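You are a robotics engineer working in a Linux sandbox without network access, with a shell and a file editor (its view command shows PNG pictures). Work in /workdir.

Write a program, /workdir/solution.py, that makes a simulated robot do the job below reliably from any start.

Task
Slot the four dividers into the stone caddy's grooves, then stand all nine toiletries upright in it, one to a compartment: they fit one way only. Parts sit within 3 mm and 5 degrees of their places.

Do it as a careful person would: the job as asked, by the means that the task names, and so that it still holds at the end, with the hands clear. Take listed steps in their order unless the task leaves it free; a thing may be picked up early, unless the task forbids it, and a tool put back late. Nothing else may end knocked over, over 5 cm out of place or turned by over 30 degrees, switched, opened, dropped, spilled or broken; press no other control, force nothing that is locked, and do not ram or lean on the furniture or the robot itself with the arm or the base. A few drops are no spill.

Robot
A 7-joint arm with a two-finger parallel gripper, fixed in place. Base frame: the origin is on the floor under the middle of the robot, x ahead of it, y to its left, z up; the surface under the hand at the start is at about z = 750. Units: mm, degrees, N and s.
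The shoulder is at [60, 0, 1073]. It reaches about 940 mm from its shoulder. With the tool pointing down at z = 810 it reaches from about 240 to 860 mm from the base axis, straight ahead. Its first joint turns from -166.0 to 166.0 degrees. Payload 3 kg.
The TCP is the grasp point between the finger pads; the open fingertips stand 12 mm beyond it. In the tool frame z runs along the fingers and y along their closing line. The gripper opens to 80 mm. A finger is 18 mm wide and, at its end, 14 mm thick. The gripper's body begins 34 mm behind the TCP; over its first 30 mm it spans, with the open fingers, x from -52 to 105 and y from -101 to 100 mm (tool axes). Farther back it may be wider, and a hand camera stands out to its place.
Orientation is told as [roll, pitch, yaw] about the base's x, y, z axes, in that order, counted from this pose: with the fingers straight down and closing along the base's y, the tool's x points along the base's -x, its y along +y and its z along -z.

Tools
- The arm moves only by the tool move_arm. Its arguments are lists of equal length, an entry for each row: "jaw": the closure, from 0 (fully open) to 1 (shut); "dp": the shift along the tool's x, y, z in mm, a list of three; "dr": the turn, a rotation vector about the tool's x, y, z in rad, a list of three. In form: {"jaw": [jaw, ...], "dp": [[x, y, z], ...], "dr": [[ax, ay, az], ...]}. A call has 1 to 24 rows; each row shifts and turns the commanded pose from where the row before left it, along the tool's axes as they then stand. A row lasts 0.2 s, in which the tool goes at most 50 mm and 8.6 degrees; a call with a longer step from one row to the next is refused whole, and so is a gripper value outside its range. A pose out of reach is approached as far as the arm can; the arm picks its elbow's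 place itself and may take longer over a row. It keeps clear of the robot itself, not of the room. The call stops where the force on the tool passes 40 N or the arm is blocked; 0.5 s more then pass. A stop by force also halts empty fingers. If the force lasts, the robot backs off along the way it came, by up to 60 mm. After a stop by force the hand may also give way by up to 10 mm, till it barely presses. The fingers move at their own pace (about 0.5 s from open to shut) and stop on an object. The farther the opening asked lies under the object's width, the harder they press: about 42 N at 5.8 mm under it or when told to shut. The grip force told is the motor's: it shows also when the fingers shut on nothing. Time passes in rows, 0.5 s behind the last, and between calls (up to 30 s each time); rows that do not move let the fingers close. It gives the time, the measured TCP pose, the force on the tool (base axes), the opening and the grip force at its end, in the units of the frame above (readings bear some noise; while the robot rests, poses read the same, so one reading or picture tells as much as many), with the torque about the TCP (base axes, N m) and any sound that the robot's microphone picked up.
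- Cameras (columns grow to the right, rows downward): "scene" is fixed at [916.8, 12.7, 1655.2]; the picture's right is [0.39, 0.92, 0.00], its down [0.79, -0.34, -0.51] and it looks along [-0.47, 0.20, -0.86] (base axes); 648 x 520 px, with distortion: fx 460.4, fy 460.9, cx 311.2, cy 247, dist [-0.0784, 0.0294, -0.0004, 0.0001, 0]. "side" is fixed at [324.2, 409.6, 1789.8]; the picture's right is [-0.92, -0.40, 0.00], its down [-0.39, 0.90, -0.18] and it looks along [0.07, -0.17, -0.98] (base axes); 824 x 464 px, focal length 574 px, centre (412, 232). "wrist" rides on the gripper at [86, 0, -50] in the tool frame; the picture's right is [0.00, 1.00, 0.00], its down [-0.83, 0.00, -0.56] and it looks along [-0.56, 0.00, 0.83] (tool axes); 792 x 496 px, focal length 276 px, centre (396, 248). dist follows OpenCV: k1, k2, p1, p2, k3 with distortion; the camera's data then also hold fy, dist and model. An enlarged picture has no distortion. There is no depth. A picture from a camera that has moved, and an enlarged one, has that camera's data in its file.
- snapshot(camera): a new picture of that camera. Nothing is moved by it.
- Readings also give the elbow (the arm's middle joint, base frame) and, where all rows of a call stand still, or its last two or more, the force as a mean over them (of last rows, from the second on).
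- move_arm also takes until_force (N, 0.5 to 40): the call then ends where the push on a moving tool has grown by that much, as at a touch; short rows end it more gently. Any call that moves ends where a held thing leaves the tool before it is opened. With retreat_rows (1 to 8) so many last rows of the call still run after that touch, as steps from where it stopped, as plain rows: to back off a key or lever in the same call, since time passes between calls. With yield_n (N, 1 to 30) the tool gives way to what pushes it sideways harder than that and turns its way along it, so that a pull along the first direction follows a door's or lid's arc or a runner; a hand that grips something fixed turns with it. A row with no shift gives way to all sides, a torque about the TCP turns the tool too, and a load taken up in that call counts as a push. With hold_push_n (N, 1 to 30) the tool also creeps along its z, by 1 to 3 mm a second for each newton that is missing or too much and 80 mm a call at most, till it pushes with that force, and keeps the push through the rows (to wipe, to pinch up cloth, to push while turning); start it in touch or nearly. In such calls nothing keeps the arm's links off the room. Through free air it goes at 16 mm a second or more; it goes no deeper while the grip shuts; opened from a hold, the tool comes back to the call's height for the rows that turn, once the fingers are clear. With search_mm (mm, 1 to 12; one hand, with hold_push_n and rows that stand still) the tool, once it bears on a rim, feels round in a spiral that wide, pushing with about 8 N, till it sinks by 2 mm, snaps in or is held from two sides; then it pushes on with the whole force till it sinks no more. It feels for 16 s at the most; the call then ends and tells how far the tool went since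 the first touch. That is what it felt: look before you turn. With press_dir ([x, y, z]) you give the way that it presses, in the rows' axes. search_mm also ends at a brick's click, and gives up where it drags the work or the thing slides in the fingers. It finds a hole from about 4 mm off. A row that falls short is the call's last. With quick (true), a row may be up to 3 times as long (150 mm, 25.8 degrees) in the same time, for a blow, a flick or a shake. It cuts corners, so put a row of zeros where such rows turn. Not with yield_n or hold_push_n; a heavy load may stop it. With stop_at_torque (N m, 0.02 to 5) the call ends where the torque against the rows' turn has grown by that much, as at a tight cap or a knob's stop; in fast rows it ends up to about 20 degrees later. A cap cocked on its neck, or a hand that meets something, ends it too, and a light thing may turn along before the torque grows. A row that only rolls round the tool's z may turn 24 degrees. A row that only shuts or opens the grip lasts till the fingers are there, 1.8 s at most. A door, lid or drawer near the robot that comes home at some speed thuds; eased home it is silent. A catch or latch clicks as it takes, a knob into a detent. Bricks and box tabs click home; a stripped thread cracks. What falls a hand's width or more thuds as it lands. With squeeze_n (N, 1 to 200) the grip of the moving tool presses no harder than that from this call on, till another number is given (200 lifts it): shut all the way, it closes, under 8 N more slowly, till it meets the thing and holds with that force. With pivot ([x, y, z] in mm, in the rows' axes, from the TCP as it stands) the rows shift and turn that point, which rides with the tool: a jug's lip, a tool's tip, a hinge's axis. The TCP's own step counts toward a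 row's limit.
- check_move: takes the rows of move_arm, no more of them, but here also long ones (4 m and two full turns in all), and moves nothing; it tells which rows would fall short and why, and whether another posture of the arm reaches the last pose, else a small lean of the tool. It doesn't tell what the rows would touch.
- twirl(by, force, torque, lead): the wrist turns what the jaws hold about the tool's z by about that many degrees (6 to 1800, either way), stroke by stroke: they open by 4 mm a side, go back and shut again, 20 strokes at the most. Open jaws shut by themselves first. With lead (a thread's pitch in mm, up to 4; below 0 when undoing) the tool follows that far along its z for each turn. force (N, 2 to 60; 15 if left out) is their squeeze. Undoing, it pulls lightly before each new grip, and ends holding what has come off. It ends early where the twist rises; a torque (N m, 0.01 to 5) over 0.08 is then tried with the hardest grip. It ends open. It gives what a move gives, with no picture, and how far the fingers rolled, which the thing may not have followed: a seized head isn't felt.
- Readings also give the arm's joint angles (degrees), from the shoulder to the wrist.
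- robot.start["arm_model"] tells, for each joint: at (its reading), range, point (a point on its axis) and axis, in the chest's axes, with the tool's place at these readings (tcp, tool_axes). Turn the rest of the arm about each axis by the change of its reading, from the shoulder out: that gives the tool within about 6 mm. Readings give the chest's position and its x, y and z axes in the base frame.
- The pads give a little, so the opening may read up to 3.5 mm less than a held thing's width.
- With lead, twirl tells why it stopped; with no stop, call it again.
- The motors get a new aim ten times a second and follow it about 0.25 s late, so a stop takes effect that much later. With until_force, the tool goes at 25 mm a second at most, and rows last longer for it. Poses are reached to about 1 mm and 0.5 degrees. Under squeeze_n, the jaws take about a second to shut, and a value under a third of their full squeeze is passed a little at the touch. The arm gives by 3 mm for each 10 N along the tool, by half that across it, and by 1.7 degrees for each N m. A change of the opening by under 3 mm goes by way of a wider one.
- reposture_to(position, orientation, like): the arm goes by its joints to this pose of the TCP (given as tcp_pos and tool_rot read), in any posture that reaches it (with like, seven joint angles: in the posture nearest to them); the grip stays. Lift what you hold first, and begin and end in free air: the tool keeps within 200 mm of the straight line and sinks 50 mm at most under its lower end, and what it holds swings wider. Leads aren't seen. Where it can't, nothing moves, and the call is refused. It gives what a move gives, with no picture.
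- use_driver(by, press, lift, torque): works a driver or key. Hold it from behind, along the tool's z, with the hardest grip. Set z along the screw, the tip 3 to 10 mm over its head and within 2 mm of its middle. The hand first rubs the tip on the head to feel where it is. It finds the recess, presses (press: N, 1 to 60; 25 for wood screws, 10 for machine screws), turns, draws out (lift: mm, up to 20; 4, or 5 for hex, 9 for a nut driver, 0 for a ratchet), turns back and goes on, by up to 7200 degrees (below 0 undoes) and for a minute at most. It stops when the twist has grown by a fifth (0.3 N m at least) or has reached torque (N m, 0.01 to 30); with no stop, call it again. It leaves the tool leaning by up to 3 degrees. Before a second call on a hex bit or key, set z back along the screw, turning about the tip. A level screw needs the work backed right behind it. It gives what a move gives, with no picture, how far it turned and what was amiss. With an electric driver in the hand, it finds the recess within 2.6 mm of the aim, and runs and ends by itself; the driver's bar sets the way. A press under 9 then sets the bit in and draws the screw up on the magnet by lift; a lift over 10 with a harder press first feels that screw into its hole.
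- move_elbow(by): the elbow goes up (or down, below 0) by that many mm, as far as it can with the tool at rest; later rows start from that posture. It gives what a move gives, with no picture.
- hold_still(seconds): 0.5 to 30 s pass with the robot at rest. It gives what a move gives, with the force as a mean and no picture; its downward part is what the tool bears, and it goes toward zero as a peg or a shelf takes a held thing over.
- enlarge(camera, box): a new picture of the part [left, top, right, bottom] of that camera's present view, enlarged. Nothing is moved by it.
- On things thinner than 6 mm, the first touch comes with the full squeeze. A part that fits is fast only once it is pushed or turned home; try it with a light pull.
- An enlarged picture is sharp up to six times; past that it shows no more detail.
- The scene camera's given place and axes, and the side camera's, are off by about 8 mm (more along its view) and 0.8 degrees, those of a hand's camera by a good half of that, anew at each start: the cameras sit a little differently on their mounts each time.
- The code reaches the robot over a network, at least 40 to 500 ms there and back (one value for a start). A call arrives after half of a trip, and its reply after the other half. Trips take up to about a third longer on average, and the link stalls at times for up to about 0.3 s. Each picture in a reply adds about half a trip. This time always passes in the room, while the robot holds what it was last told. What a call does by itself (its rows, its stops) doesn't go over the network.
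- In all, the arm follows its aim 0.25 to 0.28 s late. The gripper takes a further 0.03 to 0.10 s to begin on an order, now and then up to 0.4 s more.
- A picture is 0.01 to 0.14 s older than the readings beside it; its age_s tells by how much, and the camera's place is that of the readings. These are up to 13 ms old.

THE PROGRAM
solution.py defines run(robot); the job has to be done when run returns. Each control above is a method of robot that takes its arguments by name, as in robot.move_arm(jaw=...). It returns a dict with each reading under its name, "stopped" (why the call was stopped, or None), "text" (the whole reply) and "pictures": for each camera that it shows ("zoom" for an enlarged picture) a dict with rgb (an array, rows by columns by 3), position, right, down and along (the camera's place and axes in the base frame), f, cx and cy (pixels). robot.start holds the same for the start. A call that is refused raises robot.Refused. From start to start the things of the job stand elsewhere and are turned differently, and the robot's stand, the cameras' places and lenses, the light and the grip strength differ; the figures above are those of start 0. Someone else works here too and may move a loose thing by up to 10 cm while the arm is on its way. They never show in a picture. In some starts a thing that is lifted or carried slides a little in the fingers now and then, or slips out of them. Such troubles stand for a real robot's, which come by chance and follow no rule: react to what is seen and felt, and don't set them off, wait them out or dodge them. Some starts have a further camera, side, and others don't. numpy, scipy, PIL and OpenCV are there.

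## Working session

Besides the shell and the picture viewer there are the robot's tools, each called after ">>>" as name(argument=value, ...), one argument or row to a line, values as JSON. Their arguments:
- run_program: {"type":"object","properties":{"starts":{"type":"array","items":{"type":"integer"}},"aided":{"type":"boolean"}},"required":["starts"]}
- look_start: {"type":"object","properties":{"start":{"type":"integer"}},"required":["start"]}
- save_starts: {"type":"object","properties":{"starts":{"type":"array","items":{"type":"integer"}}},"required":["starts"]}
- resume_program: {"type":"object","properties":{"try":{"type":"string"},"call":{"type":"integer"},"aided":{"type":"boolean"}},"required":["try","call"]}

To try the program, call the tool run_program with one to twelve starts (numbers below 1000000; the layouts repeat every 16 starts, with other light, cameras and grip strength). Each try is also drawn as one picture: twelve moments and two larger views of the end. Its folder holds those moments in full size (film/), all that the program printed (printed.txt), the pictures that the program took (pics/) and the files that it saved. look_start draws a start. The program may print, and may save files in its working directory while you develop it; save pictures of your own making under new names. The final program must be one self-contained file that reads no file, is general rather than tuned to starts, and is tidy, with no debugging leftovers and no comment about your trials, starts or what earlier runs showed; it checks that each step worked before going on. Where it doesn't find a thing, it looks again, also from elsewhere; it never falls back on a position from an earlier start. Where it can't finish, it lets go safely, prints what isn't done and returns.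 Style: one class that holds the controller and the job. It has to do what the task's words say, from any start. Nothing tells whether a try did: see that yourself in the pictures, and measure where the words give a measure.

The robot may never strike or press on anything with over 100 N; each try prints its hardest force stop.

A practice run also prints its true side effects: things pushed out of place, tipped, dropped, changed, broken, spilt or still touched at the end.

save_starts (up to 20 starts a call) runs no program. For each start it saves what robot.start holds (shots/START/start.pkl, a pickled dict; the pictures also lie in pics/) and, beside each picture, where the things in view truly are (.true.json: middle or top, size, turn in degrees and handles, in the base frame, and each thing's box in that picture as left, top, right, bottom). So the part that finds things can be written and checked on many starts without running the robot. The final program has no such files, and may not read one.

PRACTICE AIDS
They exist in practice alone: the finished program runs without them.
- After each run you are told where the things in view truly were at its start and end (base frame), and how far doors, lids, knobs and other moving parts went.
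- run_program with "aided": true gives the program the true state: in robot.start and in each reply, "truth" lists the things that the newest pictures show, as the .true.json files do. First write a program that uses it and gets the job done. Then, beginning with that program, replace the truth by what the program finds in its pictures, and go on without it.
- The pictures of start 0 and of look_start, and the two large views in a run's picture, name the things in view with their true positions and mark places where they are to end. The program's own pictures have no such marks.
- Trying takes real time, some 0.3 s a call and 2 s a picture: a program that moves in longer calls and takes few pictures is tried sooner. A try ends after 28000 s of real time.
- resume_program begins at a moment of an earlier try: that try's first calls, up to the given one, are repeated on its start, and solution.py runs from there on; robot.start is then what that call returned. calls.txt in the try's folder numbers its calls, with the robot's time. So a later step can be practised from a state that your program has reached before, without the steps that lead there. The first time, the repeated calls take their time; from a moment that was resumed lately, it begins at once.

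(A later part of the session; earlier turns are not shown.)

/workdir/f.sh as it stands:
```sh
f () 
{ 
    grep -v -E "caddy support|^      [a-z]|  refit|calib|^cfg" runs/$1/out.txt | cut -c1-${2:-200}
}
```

```bash
cd /workdir; cat src/d_plan.py
```

```text
    # ------------------------------------------------------------ moving

    def take_reply(self, reply):
        self.reply, self.width = reply, reply["width"]
        self.wrench = np.r_[reply.get("mean force", reply["force"]), reply["ft_torque"]]
        pose = shift(reply["tcp_pos"])
        pose[:3, :3] = Rotation.from_euler("xyz", reply["tool_rot"], degrees=True).as_matrix()
        self.tool = pose @ DOWN

    def set_opening(self, opening):
        jaw = float(np.clip(1 - opening / FULL_OPENING, 0, 1))
        if jaw == self.jaw:
            return
        self.jaw, still = jaw, [[0, 0, 0]] * 2
        for _ in range(3):
            self.take_reply(self.robot.move_arm(jaw=[jaw] * 2, dp=still, dr=still))
            if not self.reply["stopped"]:
                return
            self.aim = self.tool

    def follow(self, poses, step=40.0, **guard):
        """Move the tool through the poses.  Returns False if a guarded move met something."""
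        path = [self.aim]
        for pose in poses:
            start = path[-1]
            stride, swing = pose[:3, 3] - start[:3, 3], turn_of(inv(start) @ pose)
            count = int(np.ceil(max(norm(stride) / step, norm(swing) / 8.3) - 1e-3))
            path += [shift(stride * k / count) @ start @ spin(swing * k / count)
                     for k in range(1, count + 1)]
        if len(path) > 1 and not guard:
            path += path[-1:] * 3       # rows that stand still, in which the arm catches up
        for first in range(0, len(path) - 1, 24):
            stretch = path[first:first + 25]
            rows = [inv(a) @ b for a, b in zip(stretch, stretch[1:])]
            self.take_reply(self.robot.move_arm(
                jaw=[self.jaw] * len(rows), dp=[row[:3, 3].tolist() for row in rows],
                dr=[np.radians(turn_of(row)).tolist() for row in rows], **guard))
            error, stopped = inv(stretch[-1]) @ self.tool, self.reply["stopped"]
            astray = norm(error[:3, 3]) > 12 or norm(turn_of(error)) > 5
            self.aim = self.tool if stopped or astray else stretch[-1]
            self.check_grip()
            if stopped and guard:
                way = unit((stretch[-1] - stretch[0])[:3, 3])
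                self.aim = shift(way * (way @ (self.tool - stretch[0])[:3, 3])) @ stretch[0]
                return False
            if stopped or astray:
                raise RuntimeError(f"the arm didn't get there ({stopped})")
        return True

    def creep(self, tool):
        """A short step to a pose, in which the arm's steady error is learnt and allowed for."""
        self.follow([shift(self.trim) @ tool], 5)
        self.trim += 0.35 * (tool - self.tool)[:3, 3]

    def check_grip(self):
        thing = self.held
        if thing is not None:
            thing.pose = self.tool @ self.hold
            if self.width < DIVIDER_THICKNESS / 2:
                self.held, thing.pose, thing.lost_at = None, None, thing.pose
                raise RuntimeError(f"the {thing.name} slipped out of the fingers")

    def posture(self, tools):
        """The arm with its elbow up: the wrist's `span` from the shoulder, the last joint's `roll`,
        whether the joints are `able` to keep within their ranges, and the `forearm`'s frame."""
        along, across = tools[..., :3, 2], tools[..., :3, 1]
        hub = tools[..., :3, 3] - TOOL_LENGTH * along - self.shoulder
        hinge = unit(np.cross(UP, hub))
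        for _ in range(5):
            wrist = hub - WRIST_OFFSET * unit(np.cross(along, hinge))
            span, ahead = norm(wrist, axis=-1), unit(wrist * (1, 1, 0))
            reach = np.clip(span, 100, FULL_SPAN)
            upper, lower = (
                np.degrees(np.arccos((reach ** 2 + near ** 2 - far ** 2) / (2 * reach * near)))
                for near, far in ((UPPER_ARM, FOREARM), (FOREARM, UPPER_ARM)))
            slope = 90 - angle_between(unit(wrist), UP)
            pitch = np.radians(slope - lower - FOREARM_BEND)[..., None]
            forearm, side = ahead * np.cos(pitch) + UP * np.sin(pitch), np.cross(UP, ahead)
            hinge = unit(np.cross(forearm, along))
            sense = np.sign(np.sum(hinge * side, -1) + 0.3)
            hinge = hinge * sense[..., None]
        roll = wrapped(45 + np.degrees(np.arctan2(np.sum(np.cross(hinge, across) * along, -1),
                                                  np.sum(hinge * across, -1)))) - 45
        bend, swivel = sense * angle_between(forearm, along), angle_between(hinge, side)
        able = ((span < FULL_SPAN) & (roll > ROLL_RANGE[0]) & (roll < ROLL_RANGE[1])
                & (90 - slope - upper - UPPER_ARM_BEND < 96)
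                & (upper + lower + UPPER_ARM_BEND + FOREARM_BEND < 168)
                & (bend > -22) & (swivel < 50 + 50 * ramp(bend, 10, 35)))
        frame = tools.copy()
        frame[..., :3, :] = np.stack(
            [forearm, np.cross(hinge, forearm), hinge, wrist + self.shoulder], -1)
        return Record(span=span, roll=roll, able=able, forearm=frame)

    def trespass(self, points, margin=0.0):
        """The level shift that brings points into the hand's area and clear of the wardrobe."""
        local = apply(inv(self.caddy), points)[:, :2]
        inward = (np.maximum(HAND_AREA[0] - local.min(0), 0)
                  + np.minimum(HAND_AREA[1] - local.max(0), 0))
        right, front = (local - WARDROBE_CORNER).T * [[1], [-1]] - margin
        inward[0] = max(inward[0], -(right + 3 * np.maximum(front, 0)).min())
        return self.caddy[:3, :2] @ inward

    def within_reach(self, tool, span):
        """The pose drawn toward the robot till it is within reach and clear of the room."""
        for _ in range(3):
            excess = max(self.posture(tool).span - span, 0)
            tool = shift(1.1 * excess * unit((self.shoulder - tool[:3, 3]) * (1, 1, 0))) @ tool
        return shift(self.trespass(self.arm_skin(tool, FULL_OPENING), 20)) @ tool

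    def way_across(self, goal):
        """Poses from the tool's to the goal, turning the way round that the last joint allows."""
        ends = self.aim, goal
        twists = [twist_of(end) for end in ends]
        swings = [turn_of(turn("z", -twist) @ end @ DOWN) for twist, end in zip(twists, ends)]
        azimuths = [bearing(end[:3, 3] - self.shoulder) for end in ends]
        allowed = (azimuths[1] - azimuths[0]
                   - self.posture(goal).roll + self.reply["joint angles"][6])
        sweep = allowed + wrapped(twists[1] - twists[0] - allowed)
        stride, swing = goal[:3, 3] - self.aim[:3, 3], swings[1] - swings[0]
        count = int(max(norm(stride) / 36, np.hypot(sweep, norm(swing)) / 7.5)) + 1
        between = []
        for part in np.arange(1, count) / count:
            lean = 1 - ramp(abs(sweep), 15, 60) * ramp(abs(part - 0.5), 0.5, 0.25)
            between.append(shift(self.aim[:3, 3] + part * stride)
                           @ turn("z", twists[0] + part * sweep)
                           @ spin(lean * (swings[0] + part * swing)) @ DOWN)
        span = max(EASY_SPAN, *self.posture(np.array(ends)).span)
        return [self.aim] + [self.within_reach(pose, span) for pose in between] + [goal]

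    def safe_levels(self, path):
        """The heights for the TCP along a path.  The empty hand keeps above all that may stand in
        its way.  A load is carried low, with room to slide and to swing down; it rises for the
        things that it passes, and never sinks."""
        if self.held is None:
            points = hand_skin(self.width)
            tops = [apply(thing.pose, thing.skin)[:, 2].max() + 14
                    for thing in self.things if thing.pose is not None]
            top = max([self.caddy[2, 3] + SAFE_HEIGHT] + tops)
            return np.full(len(path), top - min((points @ pose[2, :3]).min() for pose in path))
        step = 5.0

        def cells(spots):
            local = apply(inv(self.caddy), spots)[:, :2]
            return tuple(np.clip(local / step + 150, 0, 299).astype(int).T)

        tops = np.vstack([self.obstacles(self.held).points]
                         + [apply(self.caddy, skin(part)) for part in KEEP_OUT])
        heights = np.full((300, 300), self.caddy[2, 3] + 6, np.float32)
        np.maximum.at(heights, cells(tops), tops[:, 2])
        heights = cv2.dilate(heights, cv2.getStructuringElement(cv2.MORPH_ELLIPSE, (9, 9)))
        if any(thing.pose is None for thing in self.toiletries):
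            heights = np.maximum(heights, self.caddy[2, 3] + SAFE_HEIGHT - CARRY_CLEARANCE)
        middle, levels = apply(self.hold, self.held.middle), []
        for pose in path:
            body = np.vstack([self.arm_skin(pose, self.width), apply(pose @ self.hold, self.held.skin)])
            levels.append(pose[2, 3] + (heights[cells(body)] - body[:, 2]).max()
                          + CARRY_CLEARANCE + 1.8 * norm(pose[:2, :3] @ middle))
        return np.maximum.accumulate([self.aim[2, 3]] + levels + levels[-1:])[2:]

    def rise(self, level=None):
        """Go straight up, slowly at first, to a level or else to the lowest safe one."""
        rise = (level or self.safe_levels([self.aim])[0]) - self.aim[2, 3]
        if rise > 2:
            self.follow([raised(self.aim, height) for height in (3, 8, 15, 23, 32, 45, 65)
                         if height < rise] + [raised(self.aim, rise)], 25)

    def travel(self, goal):
        """Rise, and go across to the goal or to the lowest safe pose above it."""
        path = self.way_across(goal)
        levels = self.safe_levels(path)
        self.rise(levels[0])
        self.follow([raised(pose, max(level - pose[2, 3], 0))
                     for pose, level in zip(path[1:], levels[1:])], 25 if self.held else 40)
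        drift = inv(self.aim) @ self.tool       # relative steps let the true command wander off
        self.aim = self.aim @ shift(drift[:3, 3] / 2) @ spin(turn_of(drift) / 2)

    # ------------------------------------------------------------ planning

    def seated(self, thing):
        """Whether a thing is known to be in its place in the caddy."""
        if thing.pose is None or thing is self.held or not thing.way_known:
            return False
        errors = inv(self.caddy @ thing.seats) @ thing.pose
        if thing.round:
            askew = angle_between(errors[:, :3, 2], UP)
        else:
            askew = Rotation.from_matrix(errors[:, :3, :3]).magnitude() * 180 / np.pi
        return bool(((norm(errors[:, :3, 3], axis=1) < 3.2) & (askew < 4.5)).any())

    def free_seats(self, thing):
        seats = self.caddy @ thing.seats
        for other in self.dividers:
            if other is not thing and other.name == thing.name and self.seated(other):
                seats = seats[norm(seats[:, :3, 3] - other.pose[:3, 3], axis=1) > 10]
        return seats

    def obstacles(self, thing):
        """Points on everything but the thing.  `owners` index `movable`, and are below zero for
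        the caddy, its dividers and the racks; `firm` marks all that is in its place."""
        others = [other for other in self.things if other is not thing and other.pose is not None]
        fixed = [apply(self.caddy, CADDY_SKIN), *self.racks]
        movable, clouds, firm = [], [], [True]
        for other in others:
            if other.notches and self.seated(other):
                fixed.append(apply(other.pose, other.skin))
            else:
                movable.append(other)
                clouds.append(apply(other.pose, other.skin))
                firm.append(self.seated(other))
        counts = [len(cloud) for cloud in [np.vstack(fixed)] + clouds]
        return Record(points=np.vstack(fixed + clouds), movable=movable, firm=np.repeat(firm, counts),
                      owners=np.repeat(np.arange(-1, len(movable)), counts))

    def effort(self, tools, steepest):
        """What tool poses cost the arm; infinite where it can't take them."""
        arm, tilt = self.posture(tools), angle_between(tools[..., :3, 2], -UP)
        cost = (tilt / 16) ** 2 + 12 * ramp(arm.span, EASY_SPAN - 15, FULL_SPAN) ** 2
        return np.where(arm.able & (tilt < steepest), cost, np.inf)

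    def arm_skin(self, tool, opening):
        """Points all over the hand and the forearm's end, those on the fingers first."""
        return np.vstack([apply(tool, hand_skin(opening)),
                          apply(self.posture(tool).forearm, FOREARM_SKIN)])

    def crowding(self, tool, opening, obstacles, grazing=False):
        """What it costs to lower the hand to a pose, and the things that have to make way for it.

        If `grazing`, the fingertips may touch the ground.
        """
        points = self.arm_skin(tool, opening)
        local, heights = apply(inv(self.caddy), points), points[:, 2] - self.ground(points)
        heights[:len(FINGER_SKIN)] += 5 * grazing
        if heights.min() < 2.5 or gaps(KEEP_OUT, local).min() < 5 or self.trespass(points).any():
            return np.inf, []
        near, room = apply(inv(tool), obstacles.points), np.full(len(obstacles.points), 99.0)
        close = (np.abs(near - (30, 0, -120)) < (100, 118, 146)).all(1)
        room[close] = gaps(fingers(opening) + PALM, near[close])
        high = obstacles.points[:, 2] > points[-len(FOREARM_SKIN):, 2].min() - 20
        if high.any():
            near = apply(inv(self.posture(tool).forearm), obstacles.points[high])
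            room[high] = np.minimum(room[high], gaps(FOREARM_END, near))
        firm = obstacles.firm
        owners = np.unique(obstacles.owners[room < np.where(firm, 1.5, 5)])
        if (owners < 0).any():
            return np.inf, []
        blockers = [obstacles.movable[owner] for owner in owners]
        return (6 * ramp(room[firm].min(), 6, 1.5) + 6 * ramp(room[~firm].min(initial=99), 16, 5)
                + sum(400 if self.seated(other) else 100 for other in blockers)), blockers

    def ease(self, tools, opening, obstacles):
        """What the cheapest of some tool poses costs."""
        return min((effort + self.crowding(tool, opening, obstacles)[0]
                    for tool, effort in zip(tools, self.effort(tools, 58)) if effort < np.inf),
                   default=np.inf)

    def divider_pinches(self, thing):
        """Where to pinch a divider: (point, closing line, width, cost, whether fit for a seat)."""
        _, across, upward = thing.pose[:3, :3].T
        end = thing.parts[0].half[0]
        for along in (0, -7, 7, -14, 14, -35, 35, -56, 56, 2 - end, end - 2):
            central = abs(along) + end < 85
            for depth in (4, 0):
                for level in (DIVIDER_HEIGHT - depth, depth):
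                    yield (apply(thing.pose, (along, 0, level)), across, DIVIDER_THICKNESS,
                           abs(along) / 14 + 4 - depth, central)
            if abs(along) not in (7, 14):
                yield (apply(thing.pose, (along, 0, DIVIDER_HEIGHT / 2)), upward, DIVIDER_HEIGHT,
                       abs(along) / 28, True)

    def toiletry_pinches(self, thing, level):
< truncated lines 272-327 >
...                  face = thing.pose[:3, 1] * np.sign(thing.pose[2, 1])
                            depth = ((point - apply(square_tool, FINGERTIPS)) @ face).max()
                            lift = shift(face * max(depth - DIVIDER_THICKNESS / 2 - 0.5, 0))
                        rows.append((lift @ tool, inv(lift @ square_tool) @ thing.pose, width,
                                     cost + extra + short / 2, exact and level))
        tools, holds, widths, costs, exact = map(np.array, zip(*rows))
        costs = costs + self.effort(tools, 58)
        for fumble in thing.fumbles:
            costs += 20 * alike(fumble, tools, 10)
        return Record(tools=tools, holds=holds, widths=widths, costs=costs, exact=exact)

    def present_grip(self, exact):
        return Record(tools=self.tool[None], holds=self.hold[None], widths=np.array([self.width]),
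                      costs=np.zeros(1), exact=np.array([exact]))

    def pick_opening(self, thing, tool, hold, width):
        """The opening with which the hand fits round a thing, as it is and as held; or None."""
        def fits(pose, span):
            return gaps(fingers(span + RELEASE_SLACK) + PALM, apply(pose, thing.skin)).min() > 1.9

        if fits(hold, width):
            for span in np.arange(width, FULL_OPENING - PICK_SLACK + 0.1, 8)[:5]:
                if fits(inv(tool) @ thing.pose, span):
                    return span + PICK_SLACK
        return None

    def best_move(self, thing, grips, targets, prices, exact=False, steepest=58):
        """The cheapest grip and target, with the things in the way; None if there is none."""
        rows = np.flatnonzero(np.isfinite(grips.costs) & (grips.exact | (not exact)))
        if not len(rows) or not len(targets):
            return None
        tools, holds, widths = grips.tools[rows], grips.holds[rows], grips.widths[rows]
        places = targets @ inv(holds)[:, None]
        totals = grips.costs[rows, None] + prices + self.effort(places, steepest)
        totals += np.abs(self.posture(places).roll - self.posture(tools).roll[:, None]) / 300
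        obstacles, known, best, least = self.obstacles(thing), {}, None, np.inf
        for row in np.argsort(totals.min(1)):
            if totals[row].min() >= least:
                break
            width, opening, picking = widths[row], None, (0, [])
            grazing = bool(thing.notches) and width > DIVIDER_HEIGHT / 2
            if thing is not self.held:
                opening = self.pick_opening(thing, tools[row], holds[row], width)
                if opening is None:
                    continue
                picking = self.crowding(tools[row], opening, obstacles, grazing)
            for column in np.argsort(totals[row]):
                cost, place = totals[row, column] + picking[0], places[row, column]
                if cost >= least:
                    break
                key = (width, *np.round(place[:3] * (30, 30, 30, 1)).ravel())
                if key not in known:
                    known[key] = self.crowding(place, width + RELEASE_SLACK, obstacles, grazing)
                if cost + known[key][0] < least:
                    least = cost + known[key][0]
                    best = Record(thing=thing, approach=inv(thing.pose) @ tools[row],
                                  hold=holds[row], width=width, opening=opening, cost=least,
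                                  exact=exact, target=targets[column],
                                  blockers=picking[1] + known[key][1])
        return best

    def spare_poses(self, thing, rest, shunned):
        """Poses for a thing, turned from `rest` about the vertical, at the best free spots, and
        their prices.  A thing that is in the way has to go well clear of the `shunned` points."""
        step = 5.0
        axes = [np.arange(low, high + 1, step) for low, high in SPARE_AREA.T]
        local = lattice(*axes, [0])
        spots = apply(self.caddy, local)
        spots[:, 2] = self.ground(spots)
        room = KDTree(self.obstacles(thing).points[:, :2]).query(spots[:, :2])[0]
        brink = (local[:, :2] - SPARE_AREA[0]).min(1)       # the table ends to the left and front
        toll = 8 * ramp(room, 110, 15) ** 2 + (12 if thing.round else 4) * ramp(brink, 60, 0)
        off_edge = np.abs((np.abs(local[:, :2] - BOARD_MIDDLE) - BOARD_HALF).max(1))
        off_caddy = (np.abs(local[:, :2]) - OUTER_HALF).max(1)
        toll[(room < 15) | (off_edge < 4) | (gaps(KEEP_OUT, local) < 20)
             | (off_caddy < (110 if len(shunned) and not thing.notches else 15))] = np.inf
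        if len(shunned):
            low = shunned[shunned[:, 2] < self.caddy[2, 3] + thing.height + 25]
            toll[KDTree(low[:, :2]).query(spots[:, :2])[0] < 35] = np.inf
        toll = toll.reshape(len(axes[0]), -1)
        carriage = (norm(spots - thing.pose[:3, 3], axis=1) / 120
                    + 8 * ramp(norm((spots - self.shoulder)[:, :2], axis=1), 620, 800))
        poses, chosen = [], []
        for yaw in range(0, 360, 30):
            turned = placed(turn("z", yaw) @ rest, thing.middle, np.zeros(3))
            shape, footprint = apply(turned, thing.skin), np.zeros((37, 37), np.uint8)
            corners = np.round(shape[:, 1::-1] / step + 18).astype(np.int32)
            cv2.fillConvexPoly(footprint, cv2.convexHull(corners), 1)
            prices = cv2.dilate(toll, footprint, borderValue=np.inf).ravel() + carriage
            for _ in range(15):
                best = prices.argmin()
                if np.isfinite(prices[best]):
                    poses.append(shift(spots[best] - self.caddy[:3, 3] - shape[:, 2].min() * UP)
                                 @ self.caddy @ turned)
                    chosen.append(prices[best])
                prices[norm(spots - spots[best], axis=1) < 50] = np.inf
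        return np.array(poses), np.array(chosen)

    def leaning_poses(self, thing):
        """Poses, and their prices, of a divider that stands on an end and leans on the caddy.

        From there, unlike from lying flat, it can be gripped by its faces.
        """
        obstacles, poses, prices = self.obstacles(thing), [], []
        others = KDTree(obstacles.points[len(CADDY_SKIN):, :2])
        regrips = [shift(along, 0, DIVIDER_HEIGHT) @ turn("z", yaw) @ DOWN @ turn("y", pitch)
                   for along in (-56, 56) for yaw in (0, 180) for pitch in (-45, 45)]
        for side, along in lattice(range(4), (-50, 0, 50)):
            foot = (self.caddy @ turn("z", 90 * side)
                    @ shift(OUTER_HALF[int(side) % 2] + 7.5, along, 0) @ turn("y", -6))
            if others.query(foot[:2, 3])[0] < 16:
                continue
            on_end = (foot @ shift(0, 0, thing.parts[0].half[0]) @ turn("z", 90) @ turn("y", 90)
                      @ shift(-thing.middle))
            for pose in [on_end] + [flipped(thing, on_end, axis) for axis in "xyz"]:
                poses.append(pose)
                prices.append(self.ease(pose @ regrips, 16, obstacles))
        return np.array(poses), np.array(prices)

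    def lying_poses(self, thing, shunned):
        """Sets of poses, with their prices, of a thing that is laid down at a spare spot."""
        upright = abs(thing.pose[2, 2])
        step = 180 if thing.notches else 90 if not thing.round else 45 if upright > 0.9 else 15
        rests = [turn("x", 90) @ turn("z", roll) for roll in range(0, 360, step)]
        rests += [turn("x", 180)] * (len(thing.parts) == 1)
        rests.sort(key=lambda rest: -rest[2, :3] @ thing.pose[2, :3])
        obstacles = self.obstacles(thing)
        for rest in rests[:1 if upright < 0.3 else 5]:
            poses, prices = self.spare_poses(thing, rest, shunned)
            for index, pose in enumerate(() if len(shunned) else poses):
                if thing.notches:
                    spot, ways = apply(pose, thing.middle) + 16 * UP, (pose[:3, 0], -pose[:3, 0])
                else:
                    spot, ways = apply(pose, (0, 0, thing.height - 12)) + 8 * UP, (pose[:3, 2],)
                regrips = [shift(spot) @ turn("z", bearing(way)) @ turn("y", 45) @ DOWN
                           for way in ways]
                prices[index] += min(self.ease(np.array(regrips), 60, obstacles), 250)
            yield poses, prices + 400 * (rest[2, 2] < -0.5)

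    def onward(self, thing, pose, stage):
        """What the rest of the way costs a thing that is put down in a pose of some stage."""
        before = thing.pose, thing.way_known, self.held
        thing.pose, thing.way_known, self.held = pose, True, None
        move = self.plan(thing, self.grips(thing), lowest=stage + 1)
        thing.pose, thing.way_known, self.held = before
        return np.inf if move is None else move.cost

    def seating(self, thing, grips):
        """The move straight to a seat, if there is one.  What lies over the seat blocks it."""
        move = self.best_move(thing, grips, self.free_seats(thing), 0, True, 32)
        if move is None:
            return []
        obstacles = self.obstacles(thing)
        column = apply(inv(move.target), obstacles.points) * (1, 1, 0) + thing.parts[0].mid
        owners = np.unique(obstacles.owners[(gaps(thing.parts, column) < 0) & ~obstacles.firm])
        move.blockers = move.blockers + [obstacles.movable[owner] for owner in owners]
        return [move]

    def staging(self, thing, grips, poses, prices, stage):
        """The cheapest move to one of the poses that leads on; else a dear one that doesn't."""
        if len(poses) and thing is not self.held:
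            prices[alike(thing.pose, poses, 30)] = np.inf
        moves = []
        while len(moves) < 5 and all(move.cost > DEAD_END for move in moves):
            move = self.best_move(thing, grips, poses, prices)
            if move is None:
                break
            move.cost += 25 + min(self.onward(thing, move.target, stage), DEAD_END)
            moves.append(move)
            prices[alike(move.target, poses, 130)] = np.inf
        return moves

    def plan(self, thing, grips, shunned=(), lowest=LYING):
        """The first move of a thing's cheapest way into the caddy, or None.

        The way may lead through the stages from `lowest` up: lying, on end, standing at a spare
        spot.  If there are points to shun, it has to begin with a move to a spot clear of them.
        """
        def stages():
            yield STANDING, self.spare_poses(thing, np.eye(4), shunned)
            if thing.pose[2, 2] < 0.95 and lowest <= ON_END and thing.notches and not len(shunned):
                yield ON_END, self.leaning_poses(thing)
            if thing.pose[2, 2] < 0.95 and lowest <= LYING:
                yield from ((LYING, option) for option in self.lying_poses(thing, shunned))

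        moves = []
        if thing.way_known and not len(shunned):
            moves += self.seating(thing, grips)
        if lowest <= STANDING and all(move.cost > 400 for move in moves):
            for stage, option in stages():
                moves += self.staging(thing, grips, *option, stage)
                if any(move.cost < 250 - 75 * stage for move in moves):
                    break
        return min(moves, key=lambda move: move.cost, default=None)

    def next_move(self, thing, shunned=(), depth=3):
        """The move that brings a thing on, or first one that clears the way for it."""
        move = self.plan(thing, self.grips(thing), shunned)
        if move is None or not move.blockers:
            return move
        shunned = np.vstack([np.reshape(shunned, (-1, 3)), apply(move.target, thing.skin),
                             self.arm_skin(thing.pose @ move.approach, move.opening),
                             self.arm_skin(move.target @ inv(move.hold), move.width)])
        for blocker in move.blockers if depth else ():
            clearing = self.next_move(blocker, shunned, depth - 1)
            if clearing is not None:
                return clearing
        return None

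    def free_stroke(self, thing, way, obstacles):
        """How far along a way a thing is best dragged, and the room that it has there."""
        others, points = KDTree(obstacles.points), apply(thing.pose, thing.skin[::3])
        best, start = None, None
        for distance in range(0, 65, 4):
            pose = shift(distance * way) @ thing.pose
            touches = np.sum(gaps(thing.parts, apply(inv(pose), obstacles.points)) < 0.5)
            middle = apply(inv(self.caddy) @ pose, thing.middle)[:2]
            outside = np.max([SPARE_AREA[0] + 15 - middle, middle - SPARE_AREA[1], (0, 0)])
            start = start or (touches, outside)
            if touches > start[0] + 2 or outside > start[1]:
                break
            room = np.minimum(others.query(points + distance * way)[0], 30).mean()
            if distance > 10 and (best is None or room > best[1] + 0.1):
                best = distance * way, room
        return best

    def best_press(self, thing, stroke, obstacles):
        """The best pose for the shut fingers on top of a thing, to drag it; or None."""
        points, tools = apply(thing.pose, thing.skin), []
        middle = apply(thing.pose, thing.middle)
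        for spot in np.unique(np.round((points - middle)[:, :2] / 10), axis=0) * 10 + middle[:2]:
            top = points[norm(points[:, :2] - spot, axis=1) < 15, 2].max()
            tools += [shift(*spot, top + FINGERTIPS[0, 2]) @ turn("z", bearing(stroke) + yaw) @ DOWN
                      for yaw in range(0, 360, 90)]
        tools = np.array(tools)
        costs = self.effort(tools, 10) + norm(tools[:, :2, 3] - middle[:2], axis=1) / 10
        for index in np.argsort(costs)[:np.isfinite(costs).sum()]:
            if all(self.crowding(shift(part * stroke) @ tools[index], 1, obstacles)[0] < 100
                   for part in (0, 0.3, 0.6, 1)):
                return tools[index]
        return None

    def best_drag(self, thing):
        """For a thing that leaves the fingers no room: where to press on it and the stroke that
        brings it where it is easiest to take; None if there is no such stroke."""
        obstacles, pose, drags = self.obstacles(thing), thing.pose, []
        for yaw in range(0, 360, 30):
            way = apply(turn("z", bearing(self.caddy[:3, 0]) + yaw), (1, 0, 0))
            stroke, room = self.free_stroke(thing, way, obstacles) or (None, 0)
            tool = None if stroke is None else self.best_press(thing, stroke, obstacles)
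            if tool is not None:
                thing.pose = shift(stroke) @ pose
                move = self.best_move(thing, self.grips(thing), thing.pose[None], 0)
                thing.pose = pose
                cost = (min(move.cost, 400) if move else 400) / 10 - room
                cost += 30 * sum(unit(earlier) @ way > 0.8 for earlier in thing.strokes)
                drags.append(Record(tool=tool, stroke=stroke, cost=cost))
        return min(drags, key=lambda drag: drag.cost, default=None)
```

```bash
cd /workdir; cat dev_tail.py; cat rec.py; ls runs | tail -20; . ./f.sh; f 020_start83 200 | head -60
```

```text
# ================= development only =================
import sys, pickle, time, os, traceback
np.set_printoptions(precision=1, suppress=True, linewidth=200)
def pack(o):
    o = dict(o)
    if 'pictures' in o:
        o['pictures'] = {k: dict(p, rgb=cv2.imencode('.png', np.asarray(p['rgb']))[1]) for k, p in o['pictures'].items()}
    return o
def unpack(o):
    o = dict(o)
    if 'pictures' in o:
        o['pictures'] = {k: dict(p, rgb=cv2.imdecode(p['rgb'], 1)) for k, p in o['pictures'].items()}
    return o
class Proxy:
    def __init__(s, robot, replay=None, upto=0):
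        s.robot = robot; s.n = 0; s.pics = 0; s.truth = None; s.old = []; s.t = 0; s.upto = upto
        if replay:
            with open(replay, 'rb') as f:
                while True:
                    try: s.old.append(pickle.load(f))
                    except Exception: break
        s.start = unpack(s.old[0][2]) if replay else robot.start
        s.Refused = robot.Refused if robot else ValueError
        s.f = open('rec.pkl', 'wb') if robot else None
        s.save('start', {}, s.start)
    def save(s, name, k, o):
        if s.f: pickle.dump((name, k, pack(o)), s.f); s.f.flush()
    def __getattr__(s, name):
        def call(**k):
            s.n += 1
            if s.n <= s.upto:
                if s.n >= len(s.old) or s.old[s.n][0] != name: raise SystemExit('replay diverged at %d %s' % (s.n, name))
                o = unpack(s.old[s.n][2])
            else: o = getattr(s.robot, name)(**k)
            s.save(name, k, o); s.t = o.get('time', s.t)
            if s.robot and s.t > CFG.get('limit', 2400): raise SystemExit('dev time limit')
            if o.get('pictures'): s.pics += 1; s.truth = o.get('truth', s.truth)
            if o.get('stopped'): print('   #%d STOP' % s.n, str(o['stopped']).replace('the force on the tool changed by as much as was asked','touch').split('; the comm')[0][:150], 'F', o.get('force'), 'w', o.get('width'))
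            if 'sound' in o and o['sound']: print('   #%d SOUND' % s.n, o['sound'])
            return o
        return call
class Slipper:
    """development: lets the held thing go in the middle of a carrying move"""
    def __init__(s, p): s.p = p; s.at = None
    def __getattr__(s, name): return getattr(s.p, name)
    def move_arm(s, **k):
        n = len(k['jaw'])
        if s.at is None or len(k) > 3 or k['jaw'][0] < 1: return s.p.move_arm(**k)
        if s.at >= n: s.at -= n; return s.p.move_arm(**k)
        i, s.at = s.at, None; z = [[0, 0, 0]]; j = max(0, 1 - (s.job.width + 8) / 80); m = min(i + 2, 24)
        s.p.move_arm(jaw=([1.0] * i + [j] * 2)[:m], dp=(k['dp'] + z)[:m], dr=(k['dr'] + z)[:m])
        o = dict(s.p.move_arm(jaw=[1.0] * 2, dp=z * 2, dr=z * 2)); print('   INJECTED SLIP at row', i, 'w', o['width'])
        o['stopped'] = 'injected'; return o
class Dev(CaddyJob):
    cfg = {}
    def loc(s, th, pose=None):
        pose = th.pose if pose is None else pose
        if pose is None: return 'None'
        m = apply(pose, th.middle); l = inv(s.caddy) @ pose
        txt = '%s tilt %.1f yaw %.1f' % (apply(l, th.middle * (abs(l[2, 2] - 1) > .01)), angle_between(pose[:3, 2], UP), bearing(l[:3, 0]))
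        T = s.robot.truth; T = T['things'] if isinstance(T, dict) else T
        c = [t for t in T or [] if t['name'] == th.name]
        if c:
            t = min(c, key=lambda t: norm(m - t['centre'])); txt += ' ERR %s ttilt %s' % (m - t['centre'], t['tilt'])
        return txt
    def say(s, *a): print('#%d p%d t%.0f' % (s.robot.n, s.robot.pics, s.robot.t), *a, flush=True)
    def calibrate(s, S):
        r = super().calibrate(S); s.say('calib', len(S), '%.2f' % r, s.mount[:3, 3], s.caddy[:3, 3], '%.2f' % bearing(s.caddy[:3, 0])); return r
    def fit_caddy(s, *a):
        r = super().fit_caddy(*a); print('     caddy support %.2f' % r[1]); return r
    def survey(s):
        if s.cfg.get('collect'): return s.collect()
        was = s.missing(); s.quiet = []; super().survey(); s.say('survey', ' '.join(s.quiet)); s.quiet = None
        for th in s.things:
            if th.pose is None or any(th is w for w in was): print('     ', th.name, s.loc(th), th.way_known)
    quiet = None
    def dump(s, kind, th, *a):
        if s.robot.f:
            V = lambda v: Record(**dict(vars(v), maps={}, rgb=cv2.imencode('.png', np.round(v.rgb * 64).astype(np.uint16))[1]))
            a = [[V(v) for v in x] if isinstance(x, list) else x for x in a]
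            pickle.dump(({k: v for k, v in vars(s).items() if k not in ('robot', 'reply', 'gripped', 'rng')}, th, a, s.robot.truth), open('%s_%d.pkl' % (kind, s.robot.n), 'wb'))
    def find_toiletry(s, th, views, *a):
        m = super().find_toiletry(th, views, *a)
        if s.quiet is not None: s.quiet.append('F:%s=%.2f' % (th.name[:4], m[0]))
        return m
    def seek(s, th, views):
        s.dump('seek', th, views); t = time.process_time(); super().seek(th, views); s.say('  seek', th.name, s.loc(th), 'cpu %.0f' % (time.process_time() - t))
    def look_round(s, *a):
        v = super().look_round(*a); s.dump('close', s.studied[0], v, s.studied[1]); return v
    def study_closely(s, th, guess):
        s.studied = th, guess; r = super().study_closely(th, guess); s.say('  closely', th.name, r, 'guess', s.loc(th, guess), '->', s.loc(th), th.way_known); return r
    def refit(s, th, views, radius):
        m, p = super().refit(th, views, radius)
        if s.quiet is not None: s.quiet.append('%s=%.2f' % (th.name[:4], m))
        elif radius > 3 or m < 0.45 or s.seated(th): s.say('  refit', th.name, '%.2f' % m, s.loc(th, p))
        return m, p
    def next_move(s, th, *a):
        if not a: s.dump('plan', th) if th.pose[2, 2] < .95 else None
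        t = time.process_time(); m = super().next_move(th, *a); s.cpu = time.process_time() - t; return m
    def pick_up(s, m):
        a, b = m.thing.pose @ m.approach, m.target @ inv(m.hold)
        s.say('MOVE', m.thing.name, 'to', apply(inv(s.caddy), m.target[:3, 3]), 'up %.1f cost %.1f tilt %.0f/%.0f w %.0f/%.0f' % (m.target[2, 2], m.cost, angle_between(a[:3, 2], -UP), angle_between(b[:3, 2], -UP), m.width, m.opening), 'tcp', inv(m.hold)[:3, 3], 'cpu %.0f' % s.cpu)
        return super().pick_up(m)
    def note_hold(s, planned, resting):
        r = super().note_hold(planned, resting); d = s.hold @ inv(planned); e = s.sighting.seen @ inv(s.hold)
        s.say('  grip %.2f' % s.sighting.merit, 'd', d[:3, 3], turn_of(d), 'w', s.width, 'F', s.wrench[:3], s.loc(s.held).split('yaw')[-1]); return r
    def fit_hold(s, *a, **k):
        r = super().fit_hold(*a, **k); s.fits = s.fits + [r[0]]; return r
    fits = []
    def still_there(s, th):
        r = super().still_there(th)
        if not r: s.say('  NOT THERE', s.loc(th))
        return r
    def check_hold(s, *a):
        s.fits = []; h = s.hold; r = super().check_hold(*a); d = s.hold @ inv(h); f = s.fits
        s.say('  hold', r, ' '.join('%.2f' % x for x in (f[:3] + f[3:][-1:])), *(() if np.allclose(d, np.eye(4)) else ('SLID', d[:3, 3], turn_of(d))), s.loc(s.held).split('yaw')[-1]); return r
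    def creep(s, tool):
        super().creep(tool); s.steps.append((s.wrench, (tool - s.tool)[:3, 3], s.tool[2, 3]))
    steps = []
    def lower(s, t):
        s.steps = []; r = super().lower(t)
        if len(s.steps) > 3:
            W = np.array([x[0] for x in s.steps]); W -= np.median(W[:3], 0); z = np.array([x[2] for x in s.steps]); z = z - (t @ inv(s.hold))[2, 3]
            hops = [(round(z[i], 1), W[i, :3].round(1).tolist(), W[i, 3:].round(2).tolist()) for i in range(len(z) - 1) if z[i + 1] > z[i] + 0.6]
            s.say('  lower', r, 'steps', len(z), 'off', (inv(t) @ s.held.pose)[:3, 3], 'F', W[-1, :3], 'maxlat %.1f maxT %.2f' % (norm(W[:, :2], axis=1).max(), norm(W[:, 3:5], axis=1).max()), 'HOPS' if hops else '', str(hops).replace('np.float64', '') if hops else '')
        else: s.say('  lower', r)
        return r
    def set_down(s, move):
        th = s.held; key = 'divider' if th.notches else 'toiletry'
        if s.cfg.get(key) and move.exact and move.target[2, 2] > .9 and s.injected.get(id(th), 0) < 1 and s.rng.random() < s.cfg[key]:
            s.injected[id(th)] = 1; s.inject = True
        super().set_down(move)
    inject = False; injected = {}
    def follow(s, poses, step=40.0, **g):
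        if s.inject and s.held is not None and len(poses) and norm((poses[-1] - s.aim)[:2, 3]) > 20:
            s.inject = False; P = [s.aim] + list(poses)
            n = sum(int(np.ceil(max(norm((b - a)[:3, 3]) / step, norm(turn_of(inv(a) @ b)) / 8.3) - 1e-3)) for a, b in zip(P, P[1:]))
            s.robot.at = int(n * s.rng.random() ** s.cfg.get('late', 1))
        return super().follow(poses, step, **g)
    def put_away(s, th):
        if s.cfg.get('only') and not th.notches: raise SystemExit('dividers done')
        return super().put_away(th)
    def recover(s):
        if not isinstance(sys.exc_info()[1], RuntimeError): traceback.print_exc(file=sys.stdout)
        super().recover()
    def best_drag(s, th):
        t = time.process_time(); d = s.forced or super().best_drag(th)
        s.say('DRAG', th.name, s.loc(th), d and (apply(inv(s.caddy), d.tool[:3, 3]), d.stroke @ s.caddy[:3, :3], round(d.cost)), 'cpu %.0f' % (time.process_time() - t)); return d
    forced = None
    def dragtest(s):
        s.find_caddy(); s.survey()
        names = s.cfg['dragtest']; k = int(s.rng.integers(len(names)))
        for name in (names[k:] + names[:k])[:s.cfg.get('count', 3)]:
          try:
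            th = next(t for t in s.toiletries if t.name.startswith(name)); T = []
            s.cpu = 0; g = s.grips(th)
            ms = [m for m in (s.best_move(th, g, *s.spare_poses(th, turn('x', 90) @ turn('z', roll), ())) for roll in (0, 90, 180, 270)) if m and not m.blockers]
            if not ms: s.say('no way to lay 1', name); continue
            m = min(ms, key=lambda m: m.cost)
            if not s.pick_up(m): continue
            s.set_down(m)
            for side in (0, 2):
                for roll in (range(0, 360, 15) if th.round else (0, 90, 180, 270)):
                    for yaw in (0, 180):
                        p = placed(turn('z', yaw) @ turn('x', 90) @ turn('z', roll), th.middle, np.zeros(3)); q = apply(p, th.skin)
                        w = s.caddy @ turn('z', 90 * side) @ shift(OUTER_HALF[side % 2] + 24 - q[:, 0].min(), 0, -q[:, 2].min()) @ p
                        w = raised(w, s.ground(apply(w, th.middle)) - s.caddy[2, 3]); o = s.obstacles(th)
                        T.append(w) if gaps(th.parts, apply(inv(w), o.points)).min() > 12 else 0
            m = s.best_move(th, s.grips(th), np.array(T), 0)
            for _ in range(3):
                if m is None or not m.blockers: break
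                c = s.next_move(m.blockers[0], np.vstack([apply(m.target, th.skin), s.arm_skin(m.target @ inv(m.hold), m.width)]))
                if c is None or not s.pick_up(c): break
                s.set_down(c); m = s.best_move(th, s.grips(th), np.array(T), 0)
            if m is None or m.blockers: s.say('no way to lay', name); continue
            s.cpu = 0
            if not s.pick_up(m): continue
            s.set_down(m)
            for _ in range(2):
                l = apply(inv(s.caddy) @ th.pose, th.skin); gap = np.abs(l[:, 0]).min() - 85; s.say('GAP', gap)
                if gap < 4: break
                stroke = -np.sign(l[0, 0]) * s.caddy[:3, 0] * (gap + 1)
                tool = s.best_press(th, stroke * 0.5, s.obstacles(th))
                if tool is None: s.say('no press'); break
                s.forced = Record(tool=tool, stroke=stroke, cost=0); s.drag(th); s.forced = None
            th.strokes.clear()
            for _ in range(4):
                if th.pose is None: s.survey()
                if s.next_move(th) is not None and not s.cfg.get('force'): s.say('FREE'); break
                if not s.drag(th): break
            s.put_away(th)
          except RuntimeError as e: print('Setback', e); s.recover(); s.survey()
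    def run(s):
        if s.cfg.get('dragtest'): return s.dragtest()
        if not s.cfg.get('collect'): return super().run()
        if not s.find_caddy(): print('Not found'); return
        s.survey()
    def collect(s):
        for forward, height in ((-160, 400), (20, 380), (-90, 270)): s.overview(forward, height)
        for u, v in ((-100, -164), (-100, -122), (100, -122), (100, -164)):
            guess = s.caddy @ shift(u, v, 0); middle = apply(guess, (0, 0, 15)); side = guess[:3, 1]
            s.look_from(middle + 215 * UP + 105 * side, middle, bearing(side) - bearing(middle - s.shoulder), apply(guess, lattice((-105, 105), (-15, 15), (0, 30))))
    def study_label(s, th):
        super().study_label(th); s.say('label', th.name, th.way_known, s.loc(th))
def dev_job(p, cfg):
    r = Slipper(p); j = Dev(r); r.job = j; j.cfg = cfg; j.rng = np.random.default_rng([int(abs(sum(p.start['tcp_pos'])) * 10), cfg.get('seed', 0)]); print('cfg', cfg); return j
def run(robot):
    out = sys.stdout; sys.stdout = open('out.txt', 'w', buffering=1); t0 = time.time()
    resume = open('/workdir/resume.txt').read().split() if os.path.exists('/workdir/resume.txt') else None
    p = Proxy(robot, *((resume[0], int(resume[1])) if resume else ()))
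    try: dev_job(p, CFG).run()
    except BaseException: traceback.print_exc(file=sys.stdout)
    print('calls', p.n, 'pics', p.pics, 'sim', p.t, 'real %.0f cpu %.0f' % (time.time() - t0, time.process_time()))
    sys.stdout.close(); sys.stdout = out
    L = open('out.txt').read().splitlines()
    print('\n'.join(l[:110] for l in L if l.startswith(('Setback', 'Done', 'Not ', 'There', 'calls', 'Trace', 'SystemExit', '   INJ')))[-500:])
import pickle,numpy as np,cv2,mont,sys
from solution import *
def load(run):
    L=[]
    with open(f'/workdir/runs/{run}/rec.pkl','rb') as f:
        while True:
            try: L.append(pickle.load(f))
            except Exception: return L
def read(o):
    p=shift(o['tcp_pos']); p[:3,:3]=Rotation.from_euler('xyz',o['tool_rot'],degrees=True).as_matrix(); return p@DOWN
def pic(L,n): return list(unpack(L[n][2])['pictures'].values())[0]
def draw(j,view,th,pose,col=(0,255,0),im=None):
    im=view.rgb.astype(np.uint8).copy() if im is None else im
    if im.mean()<70: im[:]=(255*(im/255.)**0.7).astype(np.uint8)
    for part,pts,nr in visible_outlines(view,th,pose,1.5,j.screens(view,th)):
        for p in project(view,pts): cv2.circle(im,(int(p[0]*8),int(p[1]*8)),6,col,-1,cv2.LINE_AA,3)
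    return im
018_start64
018_start65
018_start66
018_start67
018_start68
018_start69
018_start71
018_start73
018_start75
018_start76
018_start78
018_start79
019_start80
019_start83
019_start84
019_start92
020_start80
020_start83
020_start84
020_start92
#28 p14 t64 survey F:hair=0.62 F:talc=0.85 F:rose=0.77 F:scen=0.77 F:nail=0.84 F:cott=0.96 F:soap=0.92 F:lip =0.81 F:cold=0.95
#28 p14 t64 MOVE rose water bottle to [224.5 -65.8  28.5] up 0.0 cost 27.8 tilt 45/47 w 20/32 tcp [ -0.   0. 100.] cpu 0
#42 p17 t96   grip 0.38 d [-1.3 -0.   0.6] [0.  0.1 0. ] w 19.4 F [-0.2  0.   0.3]  72.1 ERR [-1.   0.  -0.8] ttilt 0
#46 p18 t107   hold True 0.43 0.41  28.2 ERR [ 0.2 -0.1  0.4] ttilt 90
#55 p18 t128   lower True steps 7 off [-0.9  0.7 -0. ] F [-0.8  0.7  5.7] maxlat 1.1 maxT 0.12  
#59 p19 t135 MOVE rose water bottle to [-121.5   51.    28.5] up 0.0 cost 1.7 tilt 0/0 w 25/37 tcp [-26.5   0.   39. ] cpu 0
#74 p22 t163   grip 0.75 d [-0.8 -0.1  0.1] [-0.  -0.2  0. ] w 24.7 F [-0.1 -0.  -0. ]  31.8 ERR [-0.  -0.3 -0.2] ttilt 90
#78 p23 t173   hold True 0.71 0.61  -142.9 ERR [ 0.5  0.5 -0.5] ttilt 90
#87 p23 t189   lower True steps 7 off [-0.6  0.  -0.5] F [0.1 0.4 3.4] maxlat 0.4 maxT 0.09  
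#91 p24 t195 GAP 23.71974100819706
#91 p24 t195 DRAG rose water bottle [-121.3   -0.1   28.5] tilt 90.0 yaw -75.2 ERR [-0.5 -0.5 -0.3] ttilt 90 (array([-121.3,   -0.1,   69. ]), array([24.7,  0. ,  0. ]), 0) cpu 0
   #96 STOP stopped in row 7: touch F [-0.1, 0.0, 0.6] w 1.6
#107 p29 t228   closely rose water bottle True guess [-96.4   0.1  28.5] tilt 90.0 yaw -96.7 ERR [ 17.2 -17.9  -0.3] ttilt 90 -> [-120.9   -0.    28.8] tilt 90.0 yaw 132.8 ERR [-0.3 -0.7  0. ] ttilt 9
#107 p29 t228 GAP 23.305121163194087
#107 p29 t228 DRAG rose water bottle [-120.9   -0.    28.8] tilt 90.0 yaw 132.8 ERR [-0.3 -0.7  0. ] ttilt 90 (array([-120.9,   -0. ,   69.3]), array([24.3, -0. ,  0. ]), 0) cpu 0
   #112 STOP stopped in row 8: touch F [-0.9, -0.4, 1.2] w 1.1
#123 p34 t267   closely rose water bottle True guess [-96.7   0.3  28.5] tilt 90.0 yaw 86.4 ERR [ 17.1 -17.6  -0.3] ttilt 90 -> [-121.1    0.    28.7] tilt 90.0 yaw 167.9 ERR [-0.4 -0.5 -0.1] ttilt 90
#123 p34 t267 FREE
#123 p34 t267 MOVE rose water bottle to [224.5 -65.8  28.5] up 0.0 cost 91.5 tilt 0/0 w 25/37 tcp [26.5 -0.  39. ] cpu 3
#136 p37 t298   grip 0.71 d [-0.9  0.1 -0.5] [-0.   0.1  0. ] w 25.0 F [-0.  -0.1  0.2]  -169.2 ERR [-0.1 -0.3 -1.2] ttilt 90
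#140 p38 t308   hold True 0.72 0.65  105.3 ERR [ 0.1  0.3 -0.7] ttilt 90
#149 p38 t324   lower True steps 7 off [ 0.2 -0.4 -0.3] F [ 1.5 -0.9  2.7] maxlat 1.7 maxT 0.19  
#153 p39 t330 MOVE rose water bottle to [ 260. -135.    0.] up 1.0 cost 46.1 tilt 45/45 w 25/37 tcp [16.5  0.  53. ] cpu 1
#167 p42 t355   grip 0.60 d [-1.8 -0.   1.4] [-0. -0. -0.] w 24.8 F [ 0.1 -0.2  0. ]  -155.2 ERR [-0.5 -0.2 -1.3] ttilt 90
#171 p43 t367   hold True 0.71 0.71  -59.9 ERR [-0.4  0.2 -1.6] ttilt 0
#180 p43 t382   lower True steps 7 off [ 0.4 -0.6 -0.5] F [-0.1  0.2  2.4] maxlat 0.4 maxT 0.04  
#184 p44 t388 MOVE rose water bottle to [  7. -51.  10.] up 1.0 cost 0.5 tilt 0/0 w 20/32 tcp [ 0.  0. 95.] cpu 0
#198 p47 t413   grip 0.79 d [-0.  -0.2 -0.1] [ 0.1 -0.1  0. ] w 19.4 F [-0.   0.2  0.1]  -60.3 ERR [-0.1 -1.3 -0.8] ttilt 0
#203 p50 t421   hold True 0.62 0.57 0.62 0.61  -0.3 ERR [ 0.1 -1.  -1.1] ttilt 0
#226 p50 t458   lower True steps 21 off [0.  0.2 0.1] F [ 0.8 -0.9  4.8] maxlat 1.5 maxT 0.08  
#230 p51 t464 no way to lay 1 lip
#230 p51 t464 MOVE nail polish to [240.  -75.4  18.5] up 0.0 cost 21.6 tilt 38/52 w 15/27 tcp [ 0. -0. 68.] cpu 0
#244 p54 t519   grip 0.80 d [-1.4 -0.1  1. ] [ 0. -0. -0.] w 14.3 F [-0.  -0.1  1.3]  -148.7 ERR [-0.9 -0.1 -0.9] ttilt 0
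#248 p55 t532   hold True 0.85 0.85  30.2 ERR [ 0.1 -0.3 -0.6] ttilt 90
#257 p55 t548   lower True steps 7 off [ 0.6  0.7 -0.1] F [ 0.7 -0.6  3.9] maxlat 0.9 maxT 0.11  
#261 p56 t555 MOVE nail polish to [-123.5   40.    18.5] up 0.0 cost 12.5 tilt 0/0 w 42/54 tcp [-0.  21.5 21. ] cpu 0
#274 p59 t579   grip 0.86 d [-0.4  0.  -0.8] [-0. -0.  0.] w 41.2 F [-0.2  0.1  0.1]  29.8 ERR [ 0.1 -0.8 -0.2] ttilt 90
#278 p60 t589   hold True 0.91 0.91  -0.2 ERR [-0.2 -0.4 -0.7] ttilt 90
#287 p60 t609   lower True steps 7 off [-0.4  0.4 -0.2] F [1.  0.5 4.2] maxlat 1.1 maxT 0.07  
#291 p61 t616 GAP 23.99918364060518
#291 p61 t616 DRAG nail polish [-123.7   -0.3   18.6] tilt 90.0 yaw -0.3 ERR [-0.4 -0.9 -0.2] ttilt 90 (array([-123.7,   -0.3,   49.1]), array([25., -0.,  0.]), 0) cpu 0
   #297 STOP stopped in row 8: touch F [0.1, 0.4, -1.0] w 1.9
#309 p66 t658   closely nail polish True guess [-99.3  -0.3  18.5] tilt 90.0 yaw 0.1 ERR [ 16.8 -18.2  -0.3] ttilt 90 -> [-123.5   -0.3   18.6] tilt 90.0 yaw -0.2 ERR [-0.3 -1.  -0.2] ttilt 90 True
#309 p66 t658 GAP 23.880888761948896
#309 p66 t658 DRAG nail polish [-123.5   -0.3   18.6] tilt 90.0 yaw -0.2 ERR [-0.3 -1.  -0.2] ttilt 90 (array([-123.5,   -0.3,   49.1]), array([24.9, -0. ,  0. ]), 0) cpu 0
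   #315 STOP stopped in row 8: touch F [0.5, 0.2, 0.7] w 2.3
#326 p71 t698   closely nail polish True guess [-98.3  -0.   18.5] tilt 90.0 yaw -0.4 ERR [ 17.8 -18.7  -0.3] ttilt 90 -> [-123.6   -0.2   18.7] tilt 90.0 yaw -0.2 ERR [-0.3 -0.9 -0.1] ttilt 90 True
#326 p71 t698 FREE
#326 p71 t698 MOVE nail polish to [240.  -75.4  18.5] up 0.0 cost 100.8 tilt 0/0 w 42/54 tcp [ 0.  21.5 21. ] cpu 3
#340 p74 t730   grip 0.78 d [0.2 0.1 0. ] [-0.   0.2  0. ] w 41.1 F [-0.1 -0.2  0.4]  -0.2 ERR [-0.1 -0.3 -0.1] ttilt 90
#344 p75 t740   hold True 0.92 0.91  30.0 ERR [ 0.5 -0.4  0.1] ttilt 90
#354 p75 t761   lower True steps 8 off [ 0.3  0.2 -0.1] F [-1.9  0.2  7.2] maxlat 1.9 maxT 0.21  
#358 p76 t768 MOVE nail polish to [ 265. -120.    0.] up 1.0 cost 48.0 tilt 53/37 w 15/27 tcp [-0.  0. 61.] cpu 1
#372 p79 t794   grip 0.83 d [ 0.7 -0.2 -0. ] [ 0.  -0.2 -0.1] w 14.5 F [0.6 1.1 1.7]  30.4 ERR [ 0.3 -0.8 -0.3] ttilt 90
#378 p82 t805   hold True 0.66 0.62 0.74 0.80  150.2 ERR [-0.3 -0.4 -0.3] ttilt 0
#387 p82 t821   lower True steps 7 off [-0.7 -0.7  0.4] F [ 1.  -1.   4.1] maxlat 1.4 maxT 0.09  
#391 p83 t827 MOVE nail polish to [ 57. -13.  10.] up 1.0 cost 0.0 tilt 0/0 w 15/27 tcp [ 0. -0. 68.] cpu 0
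#404 p86 t850   grip 0.92 d [-0.8 -0.1 -0.2] [0.  0.1 0. ] w 14.3 F [ 0.1  0.1 -0.1]  150.8 ERR [ 0.   0.4 -0.7] ttilt 0
#409 p89 t857   hold True 0.79 0.72 0.80 0.79  -179.9 ERR [-0.7 -0.7 -0.7] ttilt 0
#432 p89 t895   lower True steps 21 off [ 0.2 -1.   0.3] F [-0.1  0.8  6.5] maxlat 0.8 maxT 0.08  
```

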